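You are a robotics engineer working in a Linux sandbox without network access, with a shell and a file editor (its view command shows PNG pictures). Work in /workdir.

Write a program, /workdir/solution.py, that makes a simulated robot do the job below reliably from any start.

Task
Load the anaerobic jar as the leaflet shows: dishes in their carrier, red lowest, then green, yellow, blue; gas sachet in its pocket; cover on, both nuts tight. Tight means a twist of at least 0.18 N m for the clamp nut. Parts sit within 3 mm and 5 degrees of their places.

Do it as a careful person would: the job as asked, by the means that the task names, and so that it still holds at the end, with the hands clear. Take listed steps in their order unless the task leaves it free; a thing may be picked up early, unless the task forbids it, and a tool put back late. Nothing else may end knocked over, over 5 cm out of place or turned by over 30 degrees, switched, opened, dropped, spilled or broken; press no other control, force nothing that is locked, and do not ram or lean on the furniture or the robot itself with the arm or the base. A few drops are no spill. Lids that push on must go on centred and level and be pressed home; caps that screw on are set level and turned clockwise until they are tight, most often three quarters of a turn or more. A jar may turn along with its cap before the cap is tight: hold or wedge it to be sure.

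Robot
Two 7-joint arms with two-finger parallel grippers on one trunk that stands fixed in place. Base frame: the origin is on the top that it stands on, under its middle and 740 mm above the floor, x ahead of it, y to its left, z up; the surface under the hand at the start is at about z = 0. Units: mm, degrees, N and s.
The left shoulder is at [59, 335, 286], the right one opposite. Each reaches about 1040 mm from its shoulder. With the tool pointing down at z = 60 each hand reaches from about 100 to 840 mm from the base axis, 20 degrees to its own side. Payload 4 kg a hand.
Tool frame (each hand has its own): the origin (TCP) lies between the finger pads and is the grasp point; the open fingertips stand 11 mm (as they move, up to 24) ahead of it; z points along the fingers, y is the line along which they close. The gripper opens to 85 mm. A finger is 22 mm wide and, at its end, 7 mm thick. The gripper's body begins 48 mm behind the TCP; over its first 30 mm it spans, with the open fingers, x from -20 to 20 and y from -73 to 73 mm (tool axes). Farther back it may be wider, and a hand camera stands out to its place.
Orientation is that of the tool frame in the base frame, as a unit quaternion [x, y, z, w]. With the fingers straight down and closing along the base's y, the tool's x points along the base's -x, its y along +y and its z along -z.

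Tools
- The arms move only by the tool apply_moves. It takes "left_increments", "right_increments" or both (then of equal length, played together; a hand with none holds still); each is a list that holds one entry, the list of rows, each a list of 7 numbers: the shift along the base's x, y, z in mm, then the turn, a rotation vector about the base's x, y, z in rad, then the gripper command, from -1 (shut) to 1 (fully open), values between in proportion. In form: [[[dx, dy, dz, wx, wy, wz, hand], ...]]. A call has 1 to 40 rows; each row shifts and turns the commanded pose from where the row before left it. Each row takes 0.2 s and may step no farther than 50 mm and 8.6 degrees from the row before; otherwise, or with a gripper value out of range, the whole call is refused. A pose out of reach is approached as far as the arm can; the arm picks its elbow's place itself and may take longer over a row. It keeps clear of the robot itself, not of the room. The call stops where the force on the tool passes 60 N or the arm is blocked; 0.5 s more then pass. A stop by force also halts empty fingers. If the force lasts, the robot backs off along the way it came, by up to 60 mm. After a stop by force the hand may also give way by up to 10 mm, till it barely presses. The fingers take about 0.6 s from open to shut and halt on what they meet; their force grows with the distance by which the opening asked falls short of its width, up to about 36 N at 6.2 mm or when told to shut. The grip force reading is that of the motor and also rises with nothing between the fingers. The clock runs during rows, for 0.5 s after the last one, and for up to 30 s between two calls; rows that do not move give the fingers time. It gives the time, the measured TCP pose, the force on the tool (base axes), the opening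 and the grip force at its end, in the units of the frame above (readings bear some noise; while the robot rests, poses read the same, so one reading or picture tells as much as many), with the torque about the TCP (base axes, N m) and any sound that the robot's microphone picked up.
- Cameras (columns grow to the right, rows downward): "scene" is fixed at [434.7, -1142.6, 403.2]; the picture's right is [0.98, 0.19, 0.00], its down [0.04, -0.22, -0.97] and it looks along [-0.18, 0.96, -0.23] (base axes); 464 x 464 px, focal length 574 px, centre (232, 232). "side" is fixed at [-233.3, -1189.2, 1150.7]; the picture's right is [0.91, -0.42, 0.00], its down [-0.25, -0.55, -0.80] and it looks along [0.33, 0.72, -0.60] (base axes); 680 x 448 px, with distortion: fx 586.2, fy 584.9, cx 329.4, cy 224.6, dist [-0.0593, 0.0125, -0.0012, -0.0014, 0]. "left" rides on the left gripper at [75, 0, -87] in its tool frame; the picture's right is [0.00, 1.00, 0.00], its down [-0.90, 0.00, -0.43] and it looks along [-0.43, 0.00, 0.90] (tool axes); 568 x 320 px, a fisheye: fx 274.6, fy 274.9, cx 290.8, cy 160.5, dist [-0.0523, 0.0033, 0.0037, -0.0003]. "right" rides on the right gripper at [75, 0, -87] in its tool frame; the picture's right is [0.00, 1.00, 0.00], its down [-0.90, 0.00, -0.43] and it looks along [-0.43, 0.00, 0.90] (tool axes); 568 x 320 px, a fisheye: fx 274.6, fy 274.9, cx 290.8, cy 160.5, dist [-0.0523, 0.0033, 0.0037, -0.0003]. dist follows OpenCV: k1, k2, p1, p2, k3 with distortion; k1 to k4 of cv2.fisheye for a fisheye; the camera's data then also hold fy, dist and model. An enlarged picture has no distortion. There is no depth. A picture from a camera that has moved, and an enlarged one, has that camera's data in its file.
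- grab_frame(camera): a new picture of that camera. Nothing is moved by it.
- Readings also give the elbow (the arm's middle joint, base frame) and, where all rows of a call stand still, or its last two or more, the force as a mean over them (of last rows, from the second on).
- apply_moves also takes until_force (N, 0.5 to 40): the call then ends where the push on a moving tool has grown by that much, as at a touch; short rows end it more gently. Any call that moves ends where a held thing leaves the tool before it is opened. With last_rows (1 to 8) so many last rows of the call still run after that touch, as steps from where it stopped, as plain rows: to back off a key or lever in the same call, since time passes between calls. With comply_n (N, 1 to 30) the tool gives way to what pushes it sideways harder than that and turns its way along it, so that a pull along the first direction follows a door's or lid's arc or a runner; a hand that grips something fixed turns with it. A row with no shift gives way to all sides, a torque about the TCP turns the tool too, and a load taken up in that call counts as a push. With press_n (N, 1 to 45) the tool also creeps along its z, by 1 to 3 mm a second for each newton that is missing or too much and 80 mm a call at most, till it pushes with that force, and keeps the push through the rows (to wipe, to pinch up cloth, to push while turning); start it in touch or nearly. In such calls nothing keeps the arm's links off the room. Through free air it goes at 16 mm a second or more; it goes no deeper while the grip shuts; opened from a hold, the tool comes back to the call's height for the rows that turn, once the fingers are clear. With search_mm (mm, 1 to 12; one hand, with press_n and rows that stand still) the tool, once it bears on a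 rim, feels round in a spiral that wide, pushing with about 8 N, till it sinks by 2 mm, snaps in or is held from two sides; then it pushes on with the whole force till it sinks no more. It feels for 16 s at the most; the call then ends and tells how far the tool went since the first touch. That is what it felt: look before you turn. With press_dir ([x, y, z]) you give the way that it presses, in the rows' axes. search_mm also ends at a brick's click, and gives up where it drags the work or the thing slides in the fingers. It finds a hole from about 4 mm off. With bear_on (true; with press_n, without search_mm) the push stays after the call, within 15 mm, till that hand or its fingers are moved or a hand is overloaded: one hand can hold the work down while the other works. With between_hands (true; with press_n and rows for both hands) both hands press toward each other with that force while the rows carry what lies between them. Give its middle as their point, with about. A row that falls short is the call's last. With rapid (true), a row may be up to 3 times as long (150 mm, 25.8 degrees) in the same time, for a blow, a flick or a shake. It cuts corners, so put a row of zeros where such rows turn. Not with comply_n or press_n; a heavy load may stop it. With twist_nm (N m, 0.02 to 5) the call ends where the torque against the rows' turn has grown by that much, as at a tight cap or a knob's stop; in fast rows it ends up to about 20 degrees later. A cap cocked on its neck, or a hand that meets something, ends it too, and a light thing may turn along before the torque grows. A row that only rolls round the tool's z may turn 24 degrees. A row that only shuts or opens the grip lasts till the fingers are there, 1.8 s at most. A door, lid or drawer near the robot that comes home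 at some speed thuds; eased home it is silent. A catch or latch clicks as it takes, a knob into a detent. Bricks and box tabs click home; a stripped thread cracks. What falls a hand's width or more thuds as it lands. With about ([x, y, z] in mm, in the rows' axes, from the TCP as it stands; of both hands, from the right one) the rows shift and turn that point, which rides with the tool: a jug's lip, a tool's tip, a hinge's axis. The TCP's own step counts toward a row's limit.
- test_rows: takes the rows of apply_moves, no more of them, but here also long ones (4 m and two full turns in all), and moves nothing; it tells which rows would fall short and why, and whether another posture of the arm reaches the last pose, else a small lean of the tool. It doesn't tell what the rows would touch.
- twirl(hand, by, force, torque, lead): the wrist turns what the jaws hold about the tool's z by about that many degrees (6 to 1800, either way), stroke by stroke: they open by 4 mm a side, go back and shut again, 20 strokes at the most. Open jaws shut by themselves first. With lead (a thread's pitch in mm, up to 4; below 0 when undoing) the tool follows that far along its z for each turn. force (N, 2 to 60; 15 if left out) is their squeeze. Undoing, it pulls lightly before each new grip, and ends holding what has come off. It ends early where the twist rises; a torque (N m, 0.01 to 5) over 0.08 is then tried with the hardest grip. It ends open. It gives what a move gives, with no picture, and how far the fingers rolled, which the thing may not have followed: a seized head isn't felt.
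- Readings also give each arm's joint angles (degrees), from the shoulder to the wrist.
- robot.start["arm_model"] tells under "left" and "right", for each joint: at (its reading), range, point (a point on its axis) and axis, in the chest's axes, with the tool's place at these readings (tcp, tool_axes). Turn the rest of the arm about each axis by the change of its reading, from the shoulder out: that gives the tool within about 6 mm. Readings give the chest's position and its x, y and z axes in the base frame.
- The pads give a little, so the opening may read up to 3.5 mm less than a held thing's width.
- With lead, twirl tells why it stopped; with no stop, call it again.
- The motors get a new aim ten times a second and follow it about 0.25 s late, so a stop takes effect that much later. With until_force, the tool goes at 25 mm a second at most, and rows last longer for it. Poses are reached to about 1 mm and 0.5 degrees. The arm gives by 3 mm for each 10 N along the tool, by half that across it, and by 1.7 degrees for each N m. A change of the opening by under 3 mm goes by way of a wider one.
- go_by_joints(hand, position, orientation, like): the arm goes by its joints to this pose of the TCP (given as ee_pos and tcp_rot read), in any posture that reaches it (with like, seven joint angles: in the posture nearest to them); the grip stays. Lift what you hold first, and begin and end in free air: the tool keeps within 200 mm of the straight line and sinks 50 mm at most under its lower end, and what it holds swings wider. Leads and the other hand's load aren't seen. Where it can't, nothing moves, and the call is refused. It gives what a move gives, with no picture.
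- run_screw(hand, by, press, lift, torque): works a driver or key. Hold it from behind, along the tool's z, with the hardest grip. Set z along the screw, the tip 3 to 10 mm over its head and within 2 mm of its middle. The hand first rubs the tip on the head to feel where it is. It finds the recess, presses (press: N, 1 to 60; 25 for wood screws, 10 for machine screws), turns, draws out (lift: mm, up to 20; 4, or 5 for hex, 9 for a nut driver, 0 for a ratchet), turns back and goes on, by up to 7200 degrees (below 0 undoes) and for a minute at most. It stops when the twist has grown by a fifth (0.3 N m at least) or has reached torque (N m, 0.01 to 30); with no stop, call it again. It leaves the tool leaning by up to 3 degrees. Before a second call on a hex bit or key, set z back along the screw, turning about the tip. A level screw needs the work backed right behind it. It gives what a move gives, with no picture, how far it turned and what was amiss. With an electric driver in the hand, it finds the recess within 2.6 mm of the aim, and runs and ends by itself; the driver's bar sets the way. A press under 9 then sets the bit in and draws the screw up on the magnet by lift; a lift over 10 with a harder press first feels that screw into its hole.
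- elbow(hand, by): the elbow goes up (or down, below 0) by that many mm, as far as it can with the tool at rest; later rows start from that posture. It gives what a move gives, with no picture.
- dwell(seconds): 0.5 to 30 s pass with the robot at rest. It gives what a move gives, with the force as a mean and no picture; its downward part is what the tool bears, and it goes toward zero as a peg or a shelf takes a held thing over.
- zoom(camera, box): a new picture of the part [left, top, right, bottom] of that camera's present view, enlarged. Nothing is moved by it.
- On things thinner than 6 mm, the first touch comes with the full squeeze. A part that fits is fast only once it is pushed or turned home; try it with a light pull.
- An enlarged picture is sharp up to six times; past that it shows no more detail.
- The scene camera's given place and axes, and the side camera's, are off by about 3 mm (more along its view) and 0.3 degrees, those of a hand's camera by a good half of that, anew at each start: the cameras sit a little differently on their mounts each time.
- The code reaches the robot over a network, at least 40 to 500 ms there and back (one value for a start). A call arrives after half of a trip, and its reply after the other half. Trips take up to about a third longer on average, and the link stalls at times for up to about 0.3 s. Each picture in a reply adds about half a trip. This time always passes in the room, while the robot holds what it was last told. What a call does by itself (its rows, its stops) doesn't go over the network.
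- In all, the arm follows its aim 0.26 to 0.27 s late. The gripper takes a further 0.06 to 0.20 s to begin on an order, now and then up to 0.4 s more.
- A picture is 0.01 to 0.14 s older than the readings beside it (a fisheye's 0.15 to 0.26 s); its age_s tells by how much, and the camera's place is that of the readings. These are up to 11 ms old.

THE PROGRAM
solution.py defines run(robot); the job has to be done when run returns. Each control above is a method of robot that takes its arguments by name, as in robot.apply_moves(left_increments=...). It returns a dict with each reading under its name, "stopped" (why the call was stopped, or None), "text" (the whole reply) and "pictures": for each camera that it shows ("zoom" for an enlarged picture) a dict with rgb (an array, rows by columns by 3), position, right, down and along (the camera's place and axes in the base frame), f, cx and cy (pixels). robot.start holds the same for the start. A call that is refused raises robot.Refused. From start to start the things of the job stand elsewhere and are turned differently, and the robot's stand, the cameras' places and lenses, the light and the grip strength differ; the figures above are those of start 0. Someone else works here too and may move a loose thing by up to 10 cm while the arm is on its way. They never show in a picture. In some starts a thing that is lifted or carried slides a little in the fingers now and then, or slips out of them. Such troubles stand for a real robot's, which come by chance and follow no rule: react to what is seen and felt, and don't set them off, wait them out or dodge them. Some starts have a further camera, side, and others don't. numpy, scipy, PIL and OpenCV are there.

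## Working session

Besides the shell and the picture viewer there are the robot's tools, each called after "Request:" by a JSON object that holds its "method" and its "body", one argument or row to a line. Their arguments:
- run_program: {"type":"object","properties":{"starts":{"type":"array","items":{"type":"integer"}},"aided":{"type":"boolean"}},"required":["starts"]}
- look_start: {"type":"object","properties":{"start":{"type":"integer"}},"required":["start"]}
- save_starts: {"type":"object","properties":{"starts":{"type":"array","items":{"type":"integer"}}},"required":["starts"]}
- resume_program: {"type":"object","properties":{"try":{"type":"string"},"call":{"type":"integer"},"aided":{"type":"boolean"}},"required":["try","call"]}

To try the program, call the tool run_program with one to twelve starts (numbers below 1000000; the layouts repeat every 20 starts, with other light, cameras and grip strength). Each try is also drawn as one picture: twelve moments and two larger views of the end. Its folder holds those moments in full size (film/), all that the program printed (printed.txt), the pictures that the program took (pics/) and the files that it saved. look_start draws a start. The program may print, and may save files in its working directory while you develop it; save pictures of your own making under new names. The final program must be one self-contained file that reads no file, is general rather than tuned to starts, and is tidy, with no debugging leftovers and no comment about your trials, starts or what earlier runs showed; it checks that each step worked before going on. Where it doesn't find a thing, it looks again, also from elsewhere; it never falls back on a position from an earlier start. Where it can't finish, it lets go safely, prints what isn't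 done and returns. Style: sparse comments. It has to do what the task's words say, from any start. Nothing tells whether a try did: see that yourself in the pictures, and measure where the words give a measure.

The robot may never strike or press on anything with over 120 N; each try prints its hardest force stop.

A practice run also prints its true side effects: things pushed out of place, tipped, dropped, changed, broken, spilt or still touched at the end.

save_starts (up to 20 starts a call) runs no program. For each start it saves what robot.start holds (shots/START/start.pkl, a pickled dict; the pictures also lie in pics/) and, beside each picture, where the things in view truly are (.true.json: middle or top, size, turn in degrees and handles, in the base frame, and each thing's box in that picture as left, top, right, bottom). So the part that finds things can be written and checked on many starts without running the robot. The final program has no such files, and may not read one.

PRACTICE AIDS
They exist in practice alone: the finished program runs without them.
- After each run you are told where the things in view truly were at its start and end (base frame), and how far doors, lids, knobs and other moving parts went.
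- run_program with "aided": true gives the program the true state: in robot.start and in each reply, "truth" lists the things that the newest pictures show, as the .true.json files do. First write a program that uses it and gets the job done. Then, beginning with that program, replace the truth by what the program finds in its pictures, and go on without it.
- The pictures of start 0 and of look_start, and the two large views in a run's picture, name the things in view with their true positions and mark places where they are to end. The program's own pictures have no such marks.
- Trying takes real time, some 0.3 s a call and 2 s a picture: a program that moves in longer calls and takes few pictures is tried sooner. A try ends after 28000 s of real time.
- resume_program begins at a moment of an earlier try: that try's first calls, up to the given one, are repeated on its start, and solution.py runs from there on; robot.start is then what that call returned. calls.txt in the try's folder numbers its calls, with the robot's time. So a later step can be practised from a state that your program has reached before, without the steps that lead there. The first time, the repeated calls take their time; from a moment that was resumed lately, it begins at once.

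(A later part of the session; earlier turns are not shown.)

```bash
        if np.linalg.norm(arm.reading("elbow") - arm.posture(goal)[0]) > 90 and abs(arm.roll(goal)) < 125:
            self.link.call("elbow", hand=arm.side, by=200)
            self.go(arm, [goal], pause=2)

    def viewpoint(self, arm, part, attitude, angle):
        """The pose with this attitude from which the camera has the part at that angle from the tool's axis."""
        middle = carry(part.pose, [0, 0, part.kind.height / 2])
        load, level = self.scene.held_by(arm), max(CRUISE, part.pose[2, 3] + part.kind.height + 15)
        if part is self.scene.jar and self.scene.cover.holder is part:
            middle, level = middle + [0, 0, 55], 275
        elif part.kind.radius > 60 and not load:
            level += 45
        pose = self.above(arm, at_height(attitude, 0), level)
        eye, ray = carry(pose, CAMERA_AT), pose[:3, :3] @ [-np.sin(np.radians(angle)), 0, np.cos(np.radians(angle))]
        return place(*(middle - eye - ray * (middle[2] - eye[2]) / ray[2])) @ pose

    def viewpoints(self, part, arms, liked=None):
        """Arms and poses for a look at the part, the handiest first."""
        found = []
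        for arm in arms:
            load, start = self.scene.held_by(arm), arm.pose if liked is None else liked
            attitude = start if load else tool(0, 0, 0, yaw_of(start))
            angles = (20, 8, 32) if not load else {COVER: (0,), NUT: (15, 8)}.get(load.kind, (6, 12))
            obstacles = self.scene.obstacles(arm)
            for yaw, angle in itertools.product(range(-180, 180, 30), angles):
                pose = self.viewpoint(arm, part, place(yaw=yaw) @ attitude, angle)
                score = rate(arm, pose, arm.opening, obstacles, load)
                if score > 0:
                    effort = abs(yaw) / 700 + abs(angle - angles[0]) / 150 + apart(pose, arm.pose) / 3000
                    found.append((score - effort - 0.1 * (apart(arm.pose, arm.rest) < 20), arm, pose))
        return [(arm, pose) for _, arm, pose in sorted(found, key=lambda entry: -entry[0])]

    def picture(self, arm, box=None, subject=None):
        if box is None:
            picture = self.link.call("grab_frame", camera=arm.side)["pictures"][arm.side]
        else:
            picture = self.link.call("zoom", camera=arm.side, box=box)["pictures"]["zoom"]
        view = View(picture, arm.mount, arm.pose, arm.opening)
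        view.index = self.link.shots  #dev
        load = self.scene.held_by(arm)
        if load and load is not subject:
            view.hide(carry(load.pose, load.kind.solid))
        return view

    def close_up(self, arm, part, margin):
        points = carry(part.pose, part.kind.solid)
        pixels = arm.first_view.project(carry(arm.first_view.tool @ inverse(arm.pose), points))
        size = np.array(arm.first_view.rgb.shape[1::-1])
        spare = margin * arm.first_view.focal[0] / np.linalg.norm(points.mean(0) - carry(arm.pose, CAMERA_AT))
        half = np.minimum(max(48, np.ptp(pixels, axis=0).max() / 2 + spare), size / 2)
        centre = np.clip((pixels.min(0) + pixels.max(0)) / 2, half, size - half)
        return self.picture(arm, [int(v) for v in (*(centre - half), *(centre + half))], part)

    def match(self, view, part, spread, turned, free=FLAT, bare=False):
        """Looks for the part in the view near where it should be, and notes its place."""
        edges, turned = self.scene.shape(part, bare), min(turned, part.kind.period / 2)
        yaws = np.arange(-turned, turned + 0.1, 5 if part.kind.radius < 60 else 3)
        try:
            fits = [fit([view], edges, start, free) for start in [part.pose, *search(view, edges, part.pose, spread, yaws)]]
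        except Trouble:
            return False
        pose, share = max(fits, key=lambda entry: entry[1])
        note("match", part.name, "pic", view.index, pose, "share", share, [round(f[1], 2) for f in fits], "was", part.pose)  #dev
        keep(view, part, pose, share)  #dev
        if share < (0.7 if part in self.scene.dishes else 0.55):
            return False
        self.scene.note_place(part, pose)
        return True

    def find(self, part, arms=None, liked=None, spread=14, turned=180, free=FLAT, sides=3):
        """Goes to look at the part, from other sides too if need be; returns the arm and its view."""
        tried = []
        for arm, pose in self.viewpoints(part, arms or self.arms, liked):
            if len(tried) < sides and all(abs(wrap(yaw_of(pose) - yaw)) > 50 for yaw in tried):
                tried.append(yaw_of(pose))
                self.travel(arm, pose)
                view = self.close_up(arm, part, spread)
                if self.match(view, part, spread, turned, free):
                    return arm, view
        part.root().lost = True
        raise Trouble(f"the {part.name} is not where it was expected")

    def calibrate(self, arm):
        """Finds how the camera sits on the hand from views of the jar at different wrist angles."""
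        jar, views = self.scene.jar, []
        options = [pose for _, pose in self.viewpoints(jar, [arm])]
        chosen = options[:1]
        while options and len(chosen) < 3:
            chosen.append(max(options, key=lambda pose: min(100, *(abs(wrap(yaw_of(pose) - yaw_of(other))) for other in chosen))))
        chosen.sort(key=arm.roll, reverse=bool(arm.roll(arm.pose) > 0))
        for pose in chosen:
            self.travel(arm, pose)
            view, before = self.close_up(arm, jar, 12), jar.pose
            if self.match(view, jar, 14, 9, LEVEL):
                jar.offset[2, 3] = 0.0
                views = [*views, view] if apart(before, jar.pose) < 8 else [view]
        jar.lost = len(views) < 2
        if jar.lost:
            raise Trouble("the jar is not where it was expected")
        pose, share = fit(views, JAR.edges, jar.pose, ranges=(4, 3, 2, 1.5, 0.8, 0.6), mounts=True)
        note("calibrated", arm.side, arm.mount, pose, share)  #dev
        if share < 0.5:
            arm.mount[:] = 0.0
            raise Trouble(f"the views of the {arm.side} camera do not agree")
        jar.seen_at(pose)
        arm.calibrated = True

    def survey(self):
        """Wide pictures of the whole bench, from other places each time."""
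        views, shifted = [], (0, -45, 25)[self.surveys % 3]
        self.surveys += 1
        for arm in sorted(self.arms, key=lambda arm: -apart(arm.pose, arm.rest)):
            if not self.scene.held_by(arm):
                arm.ask_opening(FULL_OPENING)
            for x, y, yaw in ((290, 330, 90), (380, 350, 180), (400, 120, 180), (400, 250, -90)):
                self.travel(arm, tool(x + shifted, y * arm.outward, 400, yaw * arm.outward))
                views.append(self.picture(arm))
        return Chart(views)

    def guesses(self, chart, part):
        """Places where the part may stand, the likeliest first."""
        last = part.offset
        others = [other for other in self.scene.placed() if other.holder is None and other is not part and not other.lost]
        found = [(score * (1.0 if last is None or apart(last, pose) < 160 else 0.5), pose)
                 for score, pose in chart.candidates(*self.scene.signs(part))
                 if all(apart(pose, other.pose) > 0.7 * other.kind.radius + 8 for other in others)]
        note("guesses", part.name, [(round(s, 2), p[:2, 3].tolist()) for s, p in found[:3]])  #dev
        return [pose for _, pose in sorted(found, key=lambda entry: -entry[0])[:3]]

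    def take_stock(self):
        """Surveys the bench and measures every part whose place is not known."""
        scene, chart, options = self.scene, self.survey(), {}
        for part in (part for part in scene.parts if part.holder is None):
            places = self.guesses(chart, part)
            if part is scene.stand and not scene.riders(part):
                part.offset = next((pose for pose in places if 15 < apart(pose, part.pose) < 130), part.offset)
            elif part.lost or not any(apart(pose, part.pose) < 12 for pose in places):
                options[part] = places + ([] if part.offset is None else [part.offset])
                part.offset, part.lost = next(iter(options[part]), None), False
        scene.surroundings = chart.surroundings(scene.placed())
        for part in options:
            part.lost = True
        while options:
            active = max(self.arms, key=lambda arm: apart(arm.pose, arm.rest))
            part = min(options, key=lambda part: apart(part.offset, active.pose) if options[part] else 0)
            self.confirm(part, options.pop(part))
        scene.surroundings = chart.surroundings(scene.placed())
        missing = [part.name for part in scene.parts if part.lost]
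        if missing:
            raise Trouble(f"not found: {', '.join(missing)}")

    def confirm(self, part, places):
        arms = [arm for arm in self.arms if not self.scene.held_by(arm)]
        for pose in places:
            part.offset = pose
            try:
                self.find(self.scene.sachet if part is self.scene.stand else part, arms, sides=2)
            except Trouble:
                continue
            part.lost = any(other is not part and other.holder is None and not other.lost
                            and apart(other.pose, part.pose) < 12 for other in self.scene.placed())
            if not part.lost:
                return
        part.offset = places[-1] if places else None


E
cat > parts/70_job.py <<'E'
# ---------------------------------------------------------------- the job

NUT_SEAT, PITCH, TIGHT = RIM + COVER_PLATE, 1.0, 0.27
MOST_TROUBLES = 16


class Berth:
    """Where a part belongs: its seats in the receiver, and how far above them its guides begin."""

    def __init__(self, part, receiver, seats, grips, mouth, push):
        self.part, self.receiver, self.seats, self.grips, self.mouth, self.push = part, receiver, seats, grips, mouth, push


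class Job(Hands):
    def __init__(self, robot):
        super().__init__(robot)
        scene = self.scene
        heights = [TRAY + DISH_HEIGHT * k for k in range(len(scene.dishes))]
        upright = [grip for grip in NUT.grips if grip.pitch == 0]
        self.berths = [
            *[Berth(dish, scene.carrier, [place(z=z)], DISH_GRIPS[:2], 65 - z, 5) for dish, z in zip(scene.dishes, heights)],
            Berth(scene.carrier, scene.jar, [place(0, SEAT_Y, JAR_FLOOR)], CARRIER.grips[:10], 7, 6),
            Berth(scene.sachet, scene.jar, [place(0, POCKET_Y, JAR_FLOOR)], SACHET.grips, 53, 8),
            Berth(scene.cover, scene.jar, [place(z=RIM)], COVER.grips, STUD_TOP - RIM, 12),
            *[Berth(nut, scene.jar, [place(x, 0, NUT_SEAT) for x, _ in STUDS], upright, STUD_TOP - NUT_SEAT, 3)
              for nut in scene.nuts]]
        self.loose_nuts = list(scene.nuts)

    # Taking up and setting down

    def close_on(self, move, part):
        """Brings the open fingers round the part, checking its place on the way, and shuts them."""
        arm, grip = move.arm, move.grip
        self.scene.note_place(part, move.source)
        arm.ask_opening(grip.width + (18 if part.holder is None else 12))
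        self.travel(arm, raised(move.source @ grip.pose, 45))
        if not self.match(self.close_up(arm, part, 6), part, 6, 5, FLAT if part.holder is None else LEVEL):
            self.find(part, [arm], spread=8, turned=10, sides=2)
            self.travel(arm, raised(part.pose @ grip.pose, 45))
        if apart(part.pose, move.source) > 8:
            raise Trouble(f"the {part.name} has been moved")
        pose = part.pose @ grip.pose
        self.go(arm, [raised(pose, 25)], step=12)
        try:
            self.go(arm, [raised(pose, 5)], step=5, until_force=4)
            self.go(arm, [pose], step=2, until_force=4)
            note("grip at", arm.pose, "err", arm.pose[:3, 3] - pose[:3, 3], turn_between(arm.pose, pose))  #dev
            arm.set_opening(0)
            note("closed", arm.opening, arm.reading("ft_force"), arm.reading("grasp_force"), arm.pose)  #dev
            if not grip.width - 5 < arm.opening < grip.width + 3:
                arm.set_opening(grip.width + 12)
                raise Trouble(f"the fingers did not close on the {part.name}")
        except Trouble:
            part.root().lost = True
            if part.failures:
                self.barred.append((arm, pose))
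            raise
        part.grip = grip

    def pick(self, move, part):
        self.close_on(move, part)
        part.pass_to(move.arm)
        part.offset[1, 3] = inverse(move.grip.pose)[1, 3]
        part.seated = False
        self.go(move.arm, [raised(move.arm.pose, 12)], step=6)

    def measure_hold(self, arm, part):
        """Notes how the part lies in the fingers; returns whether the picture showed it."""
        view = self.close_up(arm, part, 8)
        edges = functools.partial(moved_edges, self.scene.shape(part), part.offset)
        starts = [shift([x, 0, z, 0, lean, 0]) for x, z, lean in
                  ((0, 0, 0), (0, 5, 0), (4, 2, 0), (-4, 2, 0), (0, 2, 7), (0, 2, -7), (0, 10, 0), (0, 2, 15), (0, 2, -15))]
        best, share = arm.pose, 0.0
        for start in starts:
            pose, found = fit([view], edges, arm.pose @ start, FREE, (4.0, 3.0, 1.5, 0.8, 0.6),
                              stiffness=np.array([0.2, 0.2, 0.2, 3.0, 0.3, 0.3]))
            if found > share + 0.03:
                best, share = pose, found
            if share > 0.85:
                break
        keep(view, part, best @ part.offset, share)  #dev
        change = inverse(arm.pose) @ best  #dev
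        note("in hand", part.name, "pic", view.index, "moved", change[:3, 3], turn_between(np.eye(4), change), "share", share)  #dev
        if share > 0.6:
            part.seen_at(best @ part.offset)
        return share > 0.6

    def lower(self, arm, part, goal, mouth, push):
        """Lets the held part down until it bears; returns its height over the goal, or None if nothing bore it."""
        pose = goal @ inverse(part.offset)
        stages = [(mouth + 8, 5, 3), (mouth + 2.5, 2, 3), (max(mouth - 6, 3), 1.5, push), (3, 4, push), (-3, 1, 3)]
        for height, step, force in stages:
            if height < arm.pose[2, 3] - pose[2, 3] - 1:
                stopped = arm.follow([raised(pose, height)], step=step, until_force=force)
                self.check_load(arm)
                if height == mouth + 2.5 and not stopped:
                    arm.settle(raised(pose, height))
                note("  lower", height, "off", arm.pose[:3, 3] - pose[:3, 3], turn_between(arm.pose, pose), arm.reading("ft_force"), arm.opening)  #dev
                if stopped:
                    return arm.pose[2, 3] - pose[2, 3]
        return None

    def let_go(self, arm, part, holder):
        arm.set_opening(part.grip.width + 9)
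        part.pass_to(holder)
        self.go(arm, [raised(arm.pose, 20)], step=8, until_force=6)

    def set_down(self, arm, part, spot, holder=None):
        self.travel(arm, raised(spot @ inverse(part.offset), 40))
        self.measure_hold(arm, part)
        left = self.lower(arm, part, spot, 0 if holder is None else 25, 3)
        if left is not None and left > 5:
            self.barred.append((arm, spot @ part.grip.pose))
            raise Trouble(f"something is in the way of the {part.name}")
        self.let_go(arm, part, holder)
        part.seen_at(spot)

    def put_aside(self, arm, part):
        """Sets the held part back on the bench, the sachet into its stand."""
        if part is self.scene.sachet:
            spot = max(part.twins(raised(self.scene.stand.pose, SACHET_FOOT)),
                       key=lambda twin: arm.reach(twin @ inverse(part.offset)))
            return self.set_down(arm, part, spot, self.scene.stand)
        planner = Planner(self.scene, part, None, self.barred)
        move = planner.by_way_of(lambda spot: 1.0, [Move(1.0, arm, part.grip, part.pose)])
        if not move.arm:
            raise Trouble(f"there is no room for the {part.name}")
        return self.set_down(arm, part, move.goal)

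    def shift_part(self, move, part):
        self.pick(move, part)
        self.set_down(move.arm, part, move.goal)

    # Placing

    def free_seats(self, berth):
        taken = [other.offset for other in self.scene.riders(berth.receiver)
                 if other.kind is berth.part.kind and other is not berth.part]
        return [seat for seat in berth.seats if all(apart(seat, offset) > 20 for offset in taken)]

    def ends(self, planner, berth):
        return [end for seat in self.free_seats(berth) for end in planner.ends(berth.receiver.pose @ seat, berth.grips)]

    def clear_carrier(self, berth):
        """Moves the carrier to where the hands can load it and lift it, if they cannot where it stands."""
        carrier = self.scene.carrier
        planner = Planner(self.scene, carrier, self.scene.jar, self.barred)

        def loadable(spot):
            return max(planner.rated(arm, spot @ berth.seats[0] @ grip.pose, grip.width + 6, planner.loose)
                       for arm in self.arms for grip in berth.grips)

        if loadable(carrier.pose) < 0.45:
            ends = self.ends(planner, next(other for other in self.berths if other.part is carrier))
            move = planner.by_way_of(lambda spot: min(loadable(spot), max(0.3, planner.direct(spot, ends).score)))
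            note("carrier first", loadable(carrier.pose), move.score, move.goal)  #dev
            if move.arm and loadable(move.goal) > loadable(carrier.pose) + 0.1:
                self.shift_part(move, carrier)

    def bring(self, berth):
        """Picks the part up in a grip that suits its seat, after moving it on the bench if none does."""
        part = berth.part
        for stops in range(3):
            planner = Planner(self.scene, part, berth.receiver, self.barred)
            ends = self.ends(planner, berth)
            move = planner.direct(part.pose, ends)
            note("plan", part.name, move.score, move.arm and (move.arm.side, move.grip.pitch))  #dev
            if move.score < (0.4, 0.2, -2)[stops] and part is not self.scene.sachet:
                detour = planner.by_way_of(lambda spot: planner.direct(spot, ends).score)
                note("detour", detour.score, detour.arm and (detour.arm.side, detour.grip.pitch), detour.goal)  #dev
                if detour.arm and detour.score > move.score:
                    self.shift_part(detour, part)
                    continue
            if move.arm:
                return self.pick(move, part)
        raise Trouble(f"no grip takes the {part.name} to its place")

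    def aim(self, arm, berth):
        """Measures the receiver; returns the seat, turned the way that suits the hand, and its pose."""
        part, receiver = berth.part, berth.receiver
        obstacles = self.scene.obstacles(arm, part, receiver) - [0, 0, 0, 3]

        def ease(seat):
            return rate(arm, receiver.pose @ seat @ inverse(part.offset), arm.opening + 6, obstacles)

        seat = max((twin for seat in self.free_seats(berth) for twin in part.twins(seat)), key=ease)
        self.find(receiver, [arm], receiver.pose @ seat @ inverse(part.offset), 8, 6)
        if ease(seat) <= 0:
            part.failures += 2
            raise Trouble(f"this grip does not take the {part.name} to its place")
        return seat, receiver.pose @ seat

    def hover(self, arm, part, pose):
        """Brings the held part to the pose and makes up for how it lies in the fingers."""
        self.travel(arm, pose @ inverse(part.offset))
        if not self.measure_hold(arm, part) and not part.failures:
            raise Trouble(f"the {part.name} has shifted in the fingers")
        self.go(arm, [pose @ inverse(part.offset)], step=5)

    def insert(self, arm, berth):
        part, receiver = berth.part, berth.receiver
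        seat, goal = self.aim(arm, berth)
        if receiver is self.scene.carrier:
            aside = goal @ place(0, -7)
            self.hover(arm, part, at_height(aside, 114))
            self.go(arm, [at_height(aside, 76) @ inverse(part.offset)], step=5, until_force=3)
        else:
            self.hover(arm, part, at_height(goal, CRUISE))
        left = self.lower(arm, part, goal, berth.mouth, berth.push)
        note("left", part.name, left)  #dev
        if left is None or left > 2.5:
            raise Trouble(f"the {part.name} did not come to its seat")
        self.let_go(arm, part, receiver)
        part.offset = seat
        self.go(arm, [self.above(arm, arm.pose)], pause=2)

    def inspect(self, berth, arm=None):
        """Checks by a picture that the part sits on a seat, and marks it as seated or not."""
        part, receiver = berth.part, berth.receiver
        view = self.close_up(arm, receiver, 6) if arm else None
        if not (view and self.match(view, receiver, 4, 3, bare=True) and self.match(view, part, 4, 10, LEVEL)):
            arm, view = self.find(receiver, spread=8, turned=6)
            if not self.match(view, part, 6, 180, LEVEL):
                try:
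                    self.find(part, spread=6, free=LEVEL)
                except Trouble:
                    part.pass_to(None)
                    part.offset[2, 3], part.lost = 0.0, True
                    raise
        miss = min((inverse(seat) @ part.offset for seat in berth.seats), key=lambda pose: np.linalg.norm(pose[:3, 3]))
        note("seated", part.name, miss)  #dev
        part.seated = bool(np.linalg.norm(miss[:2, 3]) < 2.8 and abs(miss[2, 3]) < 4
                           and abs(wrap(yaw_of(miss), part.kind.period)) < 4.5)
        if not part.seated:
            raise Trouble(f"the {part.name} does not sit right")
        part.offset[2, 3] = berth.seats[0][2, 3]

    # Nuts

    def stroke(self, arm, axis):
        """The yaw at which a clockwise stroke round the axis begins, and the stroke's length."""
        grip = NUT.grips[0].pose
        middle = tool(*axis, NUT_SEAT + grip[2, 3], 0)
        middle = place(*axis) @ place(yaw=-arm.roll(middle)) @ inverse(place(*axis)) @ middle
        obstacles = self.scene.obstacles(arm, self.scene.jar)
        rolls = np.arange(120, -121, -30)
        free = [rate(arm, middle @ place(yaw=-roll), 35, obstacles) > 0 for roll in rolls]
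        runs = [[roll for roll, _ in run] for good, run in itertools.groupby(zip(rolls, free), lambda pair: pair[1]) if good]
        run = max(runs, key=len, default=[])
        if len(run) < 3:
            raise Trouble("the hand has no room to turn the nut")
        return yaw_of(middle) + run[0], float(run[0] - run[-1])

    def start_nut(self, arm, berth):
        """Sets the held nut on its stud and turns it until the thread holds it."""
        nut = berth.part
        _, goal = self.aim(arm, berth)
        yaw, length = self.stroke(arm, goal[:2, 3])
        goal = goal @ place(yaw=yaw - yaw_of(goal @ inverse(nut.offset)))
        self.hover(arm, nut, raised(goal, 32))
        left = self.lower(arm, nut, goal, berth.mouth, berth.push)
        note("left", nut.name, left)  #dev
        if left is None or not 4 < left < berth.mouth - 0.4:
            raise Trouble(f"the {nut.name} did not find its stud")
        poses = [raised(goal, left - 1.5 * share) @ place(yaw=-length * share) @ inverse(nut.offset)
                 for share in np.linspace(0, 1, int(length / 8) + 1)[1:]]
        arm.follow(poses, twist_nm=0.12)
        note("first stroke", nut.pose, arm.reading("ft_force"), arm.reading("wrist_torque"))  #dev
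        self.check_load(arm)
        self.let_go(arm, nut, berth.receiver)
        nut.seated = True

    def nut_height(self, arm, nut):
        """Looks at a nut on its stud; returns how far above its seat it is."""
        self.go(arm, [at_height(arm.pose, nut.pose[2, 3] + 65)], pause=2)
        if not self.match(self.close_up(arm, nut, 6), nut, 4, 15, LEVEL):
            try:
                self.find(nut, [arm], spread=6, free=LEVEL)
            except Trouble:
                self.find(self.scene.jar, spread=8, turned=6)
                nut.pass_to(None)
                nut.offset[2, 3], nut.lost, nut.seated = 0.0, True, False
                raise
        return nut.pose[2, 3] - NUT_SEAT

    def tighten(self, nut, arm=None):
        """Turns a started nut down until it bears the twist; returns by how many degrees it went."""
        if arm is None:
            planner = Planner(self.scene, nut, self.scene.jar, self.barred)
            move = max(planner.takes(nut.pose, [grip for grip in NUT.grips if grip.pitch == 0]),
                       key=lambda move: move.score, default=None)
            if move is None:
                raise Trouble(f"no hand reaches the {nut.name}")
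            arm = move.arm
            arm.ask_opening(36)
            self.travel(arm, at_height(move.source @ move.grip.pose, nut.pose[2, 3] + 65))
        height, total, snug = self.nut_height(arm, nut), 0.0, False
        axis = nut.pose[:2, 3]
        first, length = self.stroke(arm, axis)
        arm.ask_opening(36)
        for _ in range(int(4200 / length)):
            yaw = first - (first - yaw_of(nut.pose) - 15) % 30
            pose = tool(*axis, NUT_SEAT + max(height, 0) + NUT.grips[0].pose[2, 3], yaw)
            arm.spin(arm.roll(arm.pose) - arm.roll(pose), 23.5)
            self.go(arm, [pose], step=5, until_force=5)
            arm.set_opening(0)
            if not 20 < arm.opening < 29:
                arm.set_opening(36)
                raise Trouble(f"the fingers did not close on the {nut.name}")
            before, snug = arm.roll(arm.pose), snug or height < 0.5
            by = min(length, 90 if snug else length)
            stopped = arm.spin(by, 4 if snug else 23.5, 0 if snug else PITCH * by / 360, twist_nm=TIGHT if snug else 0.1)
            turned, twist = before - arm.roll(arm.pose), abs(arm.reading("wrist_torque")[2])
            note("stroke", round(height, 1), "turned", round(turned), "snug" * snug, arm.pose, arm.opening, arm.reading("ft_force"), arm.reading("wrist_torque"), "q7", arm.reading("joint angles")[6])  #dev
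            arm.set_opening(36)
            total, height = total + turned, height - PITCH * turned / 360
            nut.seen_at(place(*axis, NUT_SEAT + max(height, 0), yaw_of(arm.pose) - 15))
            if stopped and snug and twist > 0.8 * TIGHT:
                break
            snug = snug or bool(stopped)
        else:
            raise Trouble(f"the {nut.name} does not get tight")
        height = self.nut_height(arm, nut)
        note("tight", nut.name, "total", total, "height", height)  #dev
        if height > 2.5:
            raise Trouble(f"the {nut.name} binds above its seat")
        return total

    # The whole

    def advance(self):
        """Does the next thing that is left; returns False when nothing is."""
        scene = self.scene
        berth = next((berth for berth in self.berths if not berth.part.seated), None)
        nut = next((nut for nut in self.loose_nuts if nut.seated), None)
        if any(part.lost for part in scene.parts):
            self.take_stock()
        elif not all(arm.calibrated for arm in self.arms):
            self.calibrate(max((arm for arm in self.arms if not arm.calibrated), key=lambda arm: apart(arm.pose, arm.rest)))
        elif berth:
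            self.fill(berth)
        elif nut:
            self.finish_nut(nut)
        else:
            return False
        return True

    def fill(self, berth):
        part = self.current = berth.part
        if part.holder not in self.arms:
            if berth.receiver is self.scene.carrier:
                self.clear_carrier(berth)
            self.bring(berth)
        arm = part.holder
        if part.kind is NUT:
            self.start_nut(arm, berth)
            self.finish_nut(part, arm)
        else:
            self.insert(arm, berth)
            self.inspect(berth, arm)

    def finish_nut(self, nut, arm=None):
        """Tightens the nut; if it turned far, the other one has to be tried again."""
        self.current = nut
        turned = self.tighten(nut, arm)
        self.loose_nuts = [other for other in self.scene.nuts if other is not nut and (turned > 30 or other in self.loose_nuts)]

    def recover(self):
        """Lifts the hands clear, and sets down a part that has failed too often in its grip."""
        for arm in self.arms:
            part = self.scene.held_by(arm)
            if self.above(arm, arm.pose)[2, 3] > arm.pose[2, 3] + 1:
                self.go(arm, [self.above(arm, arm.pose)], step=5, until_force=15)
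            if part and part.failures >= 3 and part is not self.scene.sachet:
                self.put_aside(arm, part)
                part.failures = 1

    def begin(self):
        for arm in self.arms:
            arm.follow([at_height(arm.pose, arm.rest[2, 3])])
        for arm in self.arms:
            try:
                arm.unwind()
            except Trouble:
                self.rest(arm)
            note("unwound", arm.pose, arm.reading("joint angles"))  #dev

    def end(self):
        for arm in self.arms:
            for _ in range(3):
                try:
                    self.recover()
                    if self.scene.held_by(arm):
                        self.put_aside(arm, self.scene.held_by(arm))
                    self.rest(arm)
                    break
                except Trouble as trouble:
                    print(f"While clearing away: {trouble}.")

    def work(self):
        troubles, steps = 0, [self.begin]
        self.current = None
        while troubles < MOST_TROUBLES:
            try:
                if steps:
                    steps.pop()()
                if not self.advance():
                    break
            except Trouble as trouble:
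                print(f"Trying again: {trouble}.")
                troubles, steps = troubles + 1, [self.recover]
                if self.current:
                    self.current.failures += 1
        self.end()
        return ([f"the {berth.part.name} is not in its place" for berth in self.berths if not berth.part.seated]
                + [f"the {nut.name} is not tight" for nut in self.loose_nuts])


def run(robot):
    undone = Job(robot).work()
    print(f"Not done: {'; '.join(undone)}." if undone else "The jar is loaded and closed.")
E
cat > devrun.py <<'E'
KEPT=[]
def keep(view,part,pose,share):
    import pickle
    KEPT.append(dict(index=view.index,name=part.name,mount=view.mount.copy(),tool=view.tool,prior=part.pose,pose=pose,share=share,clear=np.packbits(view.clear),held=isinstance(part.holder,Arm),holder=getattr(part.holder,'name',None)))
    pickle.dump(KEPT,open('kept.pkl','wb'))
    for t in note.link.reply.get('truth') or []:
        if part.name.split()[-1] in t['name'] and 'leaflet' not in t['name'] and np.linalg.norm(np.subtract(t['centre'],carry(pose,[0,0,part.kind.height/2])))<12:
            note('    truth',t['centre'],t['yaw'],t['tilt'],t['foot_top_z'])
_run=run
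def run(robot):
    import sys,traceback
    out=sys.stdout; sys.stdout=open('log.txt','w',buffering=1); np.set_printoptions(suppress=True,linewidth=200)
    try: _run(robot)
    except Exception: traceback.print_exc(file=sys.stdout)
    sys.stdout=out
    for l in open('log.txt'):
        if not l.startswith('['): print(l.rstrip()[:160])
E
cat > build_dev.sh <<'E'
#!/bin/bash
cd /workdir/dev
cat parts/*.py devrun.py "$@" > ../solution.py
python3 -m py_compile ../solution.py
E
./build_dev.sh; python3 -m pyflakes ../solution.py 2>&1 | head
```

```text
python3.13: No module named pyflakesTraceback (most recent call last):
  File "<stdin>", line 6, in <module>
  File "<stdin>", line 4, in sub
AssertionError: ('parts/30_parts.py', 'def closed_jar_edges(eye):\n    return np.vstack([moved_edges(cover_edges, place(z=RIM), eye), marked((studs(eye, RIM + COVER_PLATE + 1), ANY))])\n\n\n', 0)
```

```bash
ls -t /tmp/bash_jobs.*/ | head -3; d=$(ls -td /tmp/bash_jobs.*/* | sed -n 2p); ls $d
```

```text
617af998066d
__pycache__
dev
pics
runs
shots
solution.py
start0
```

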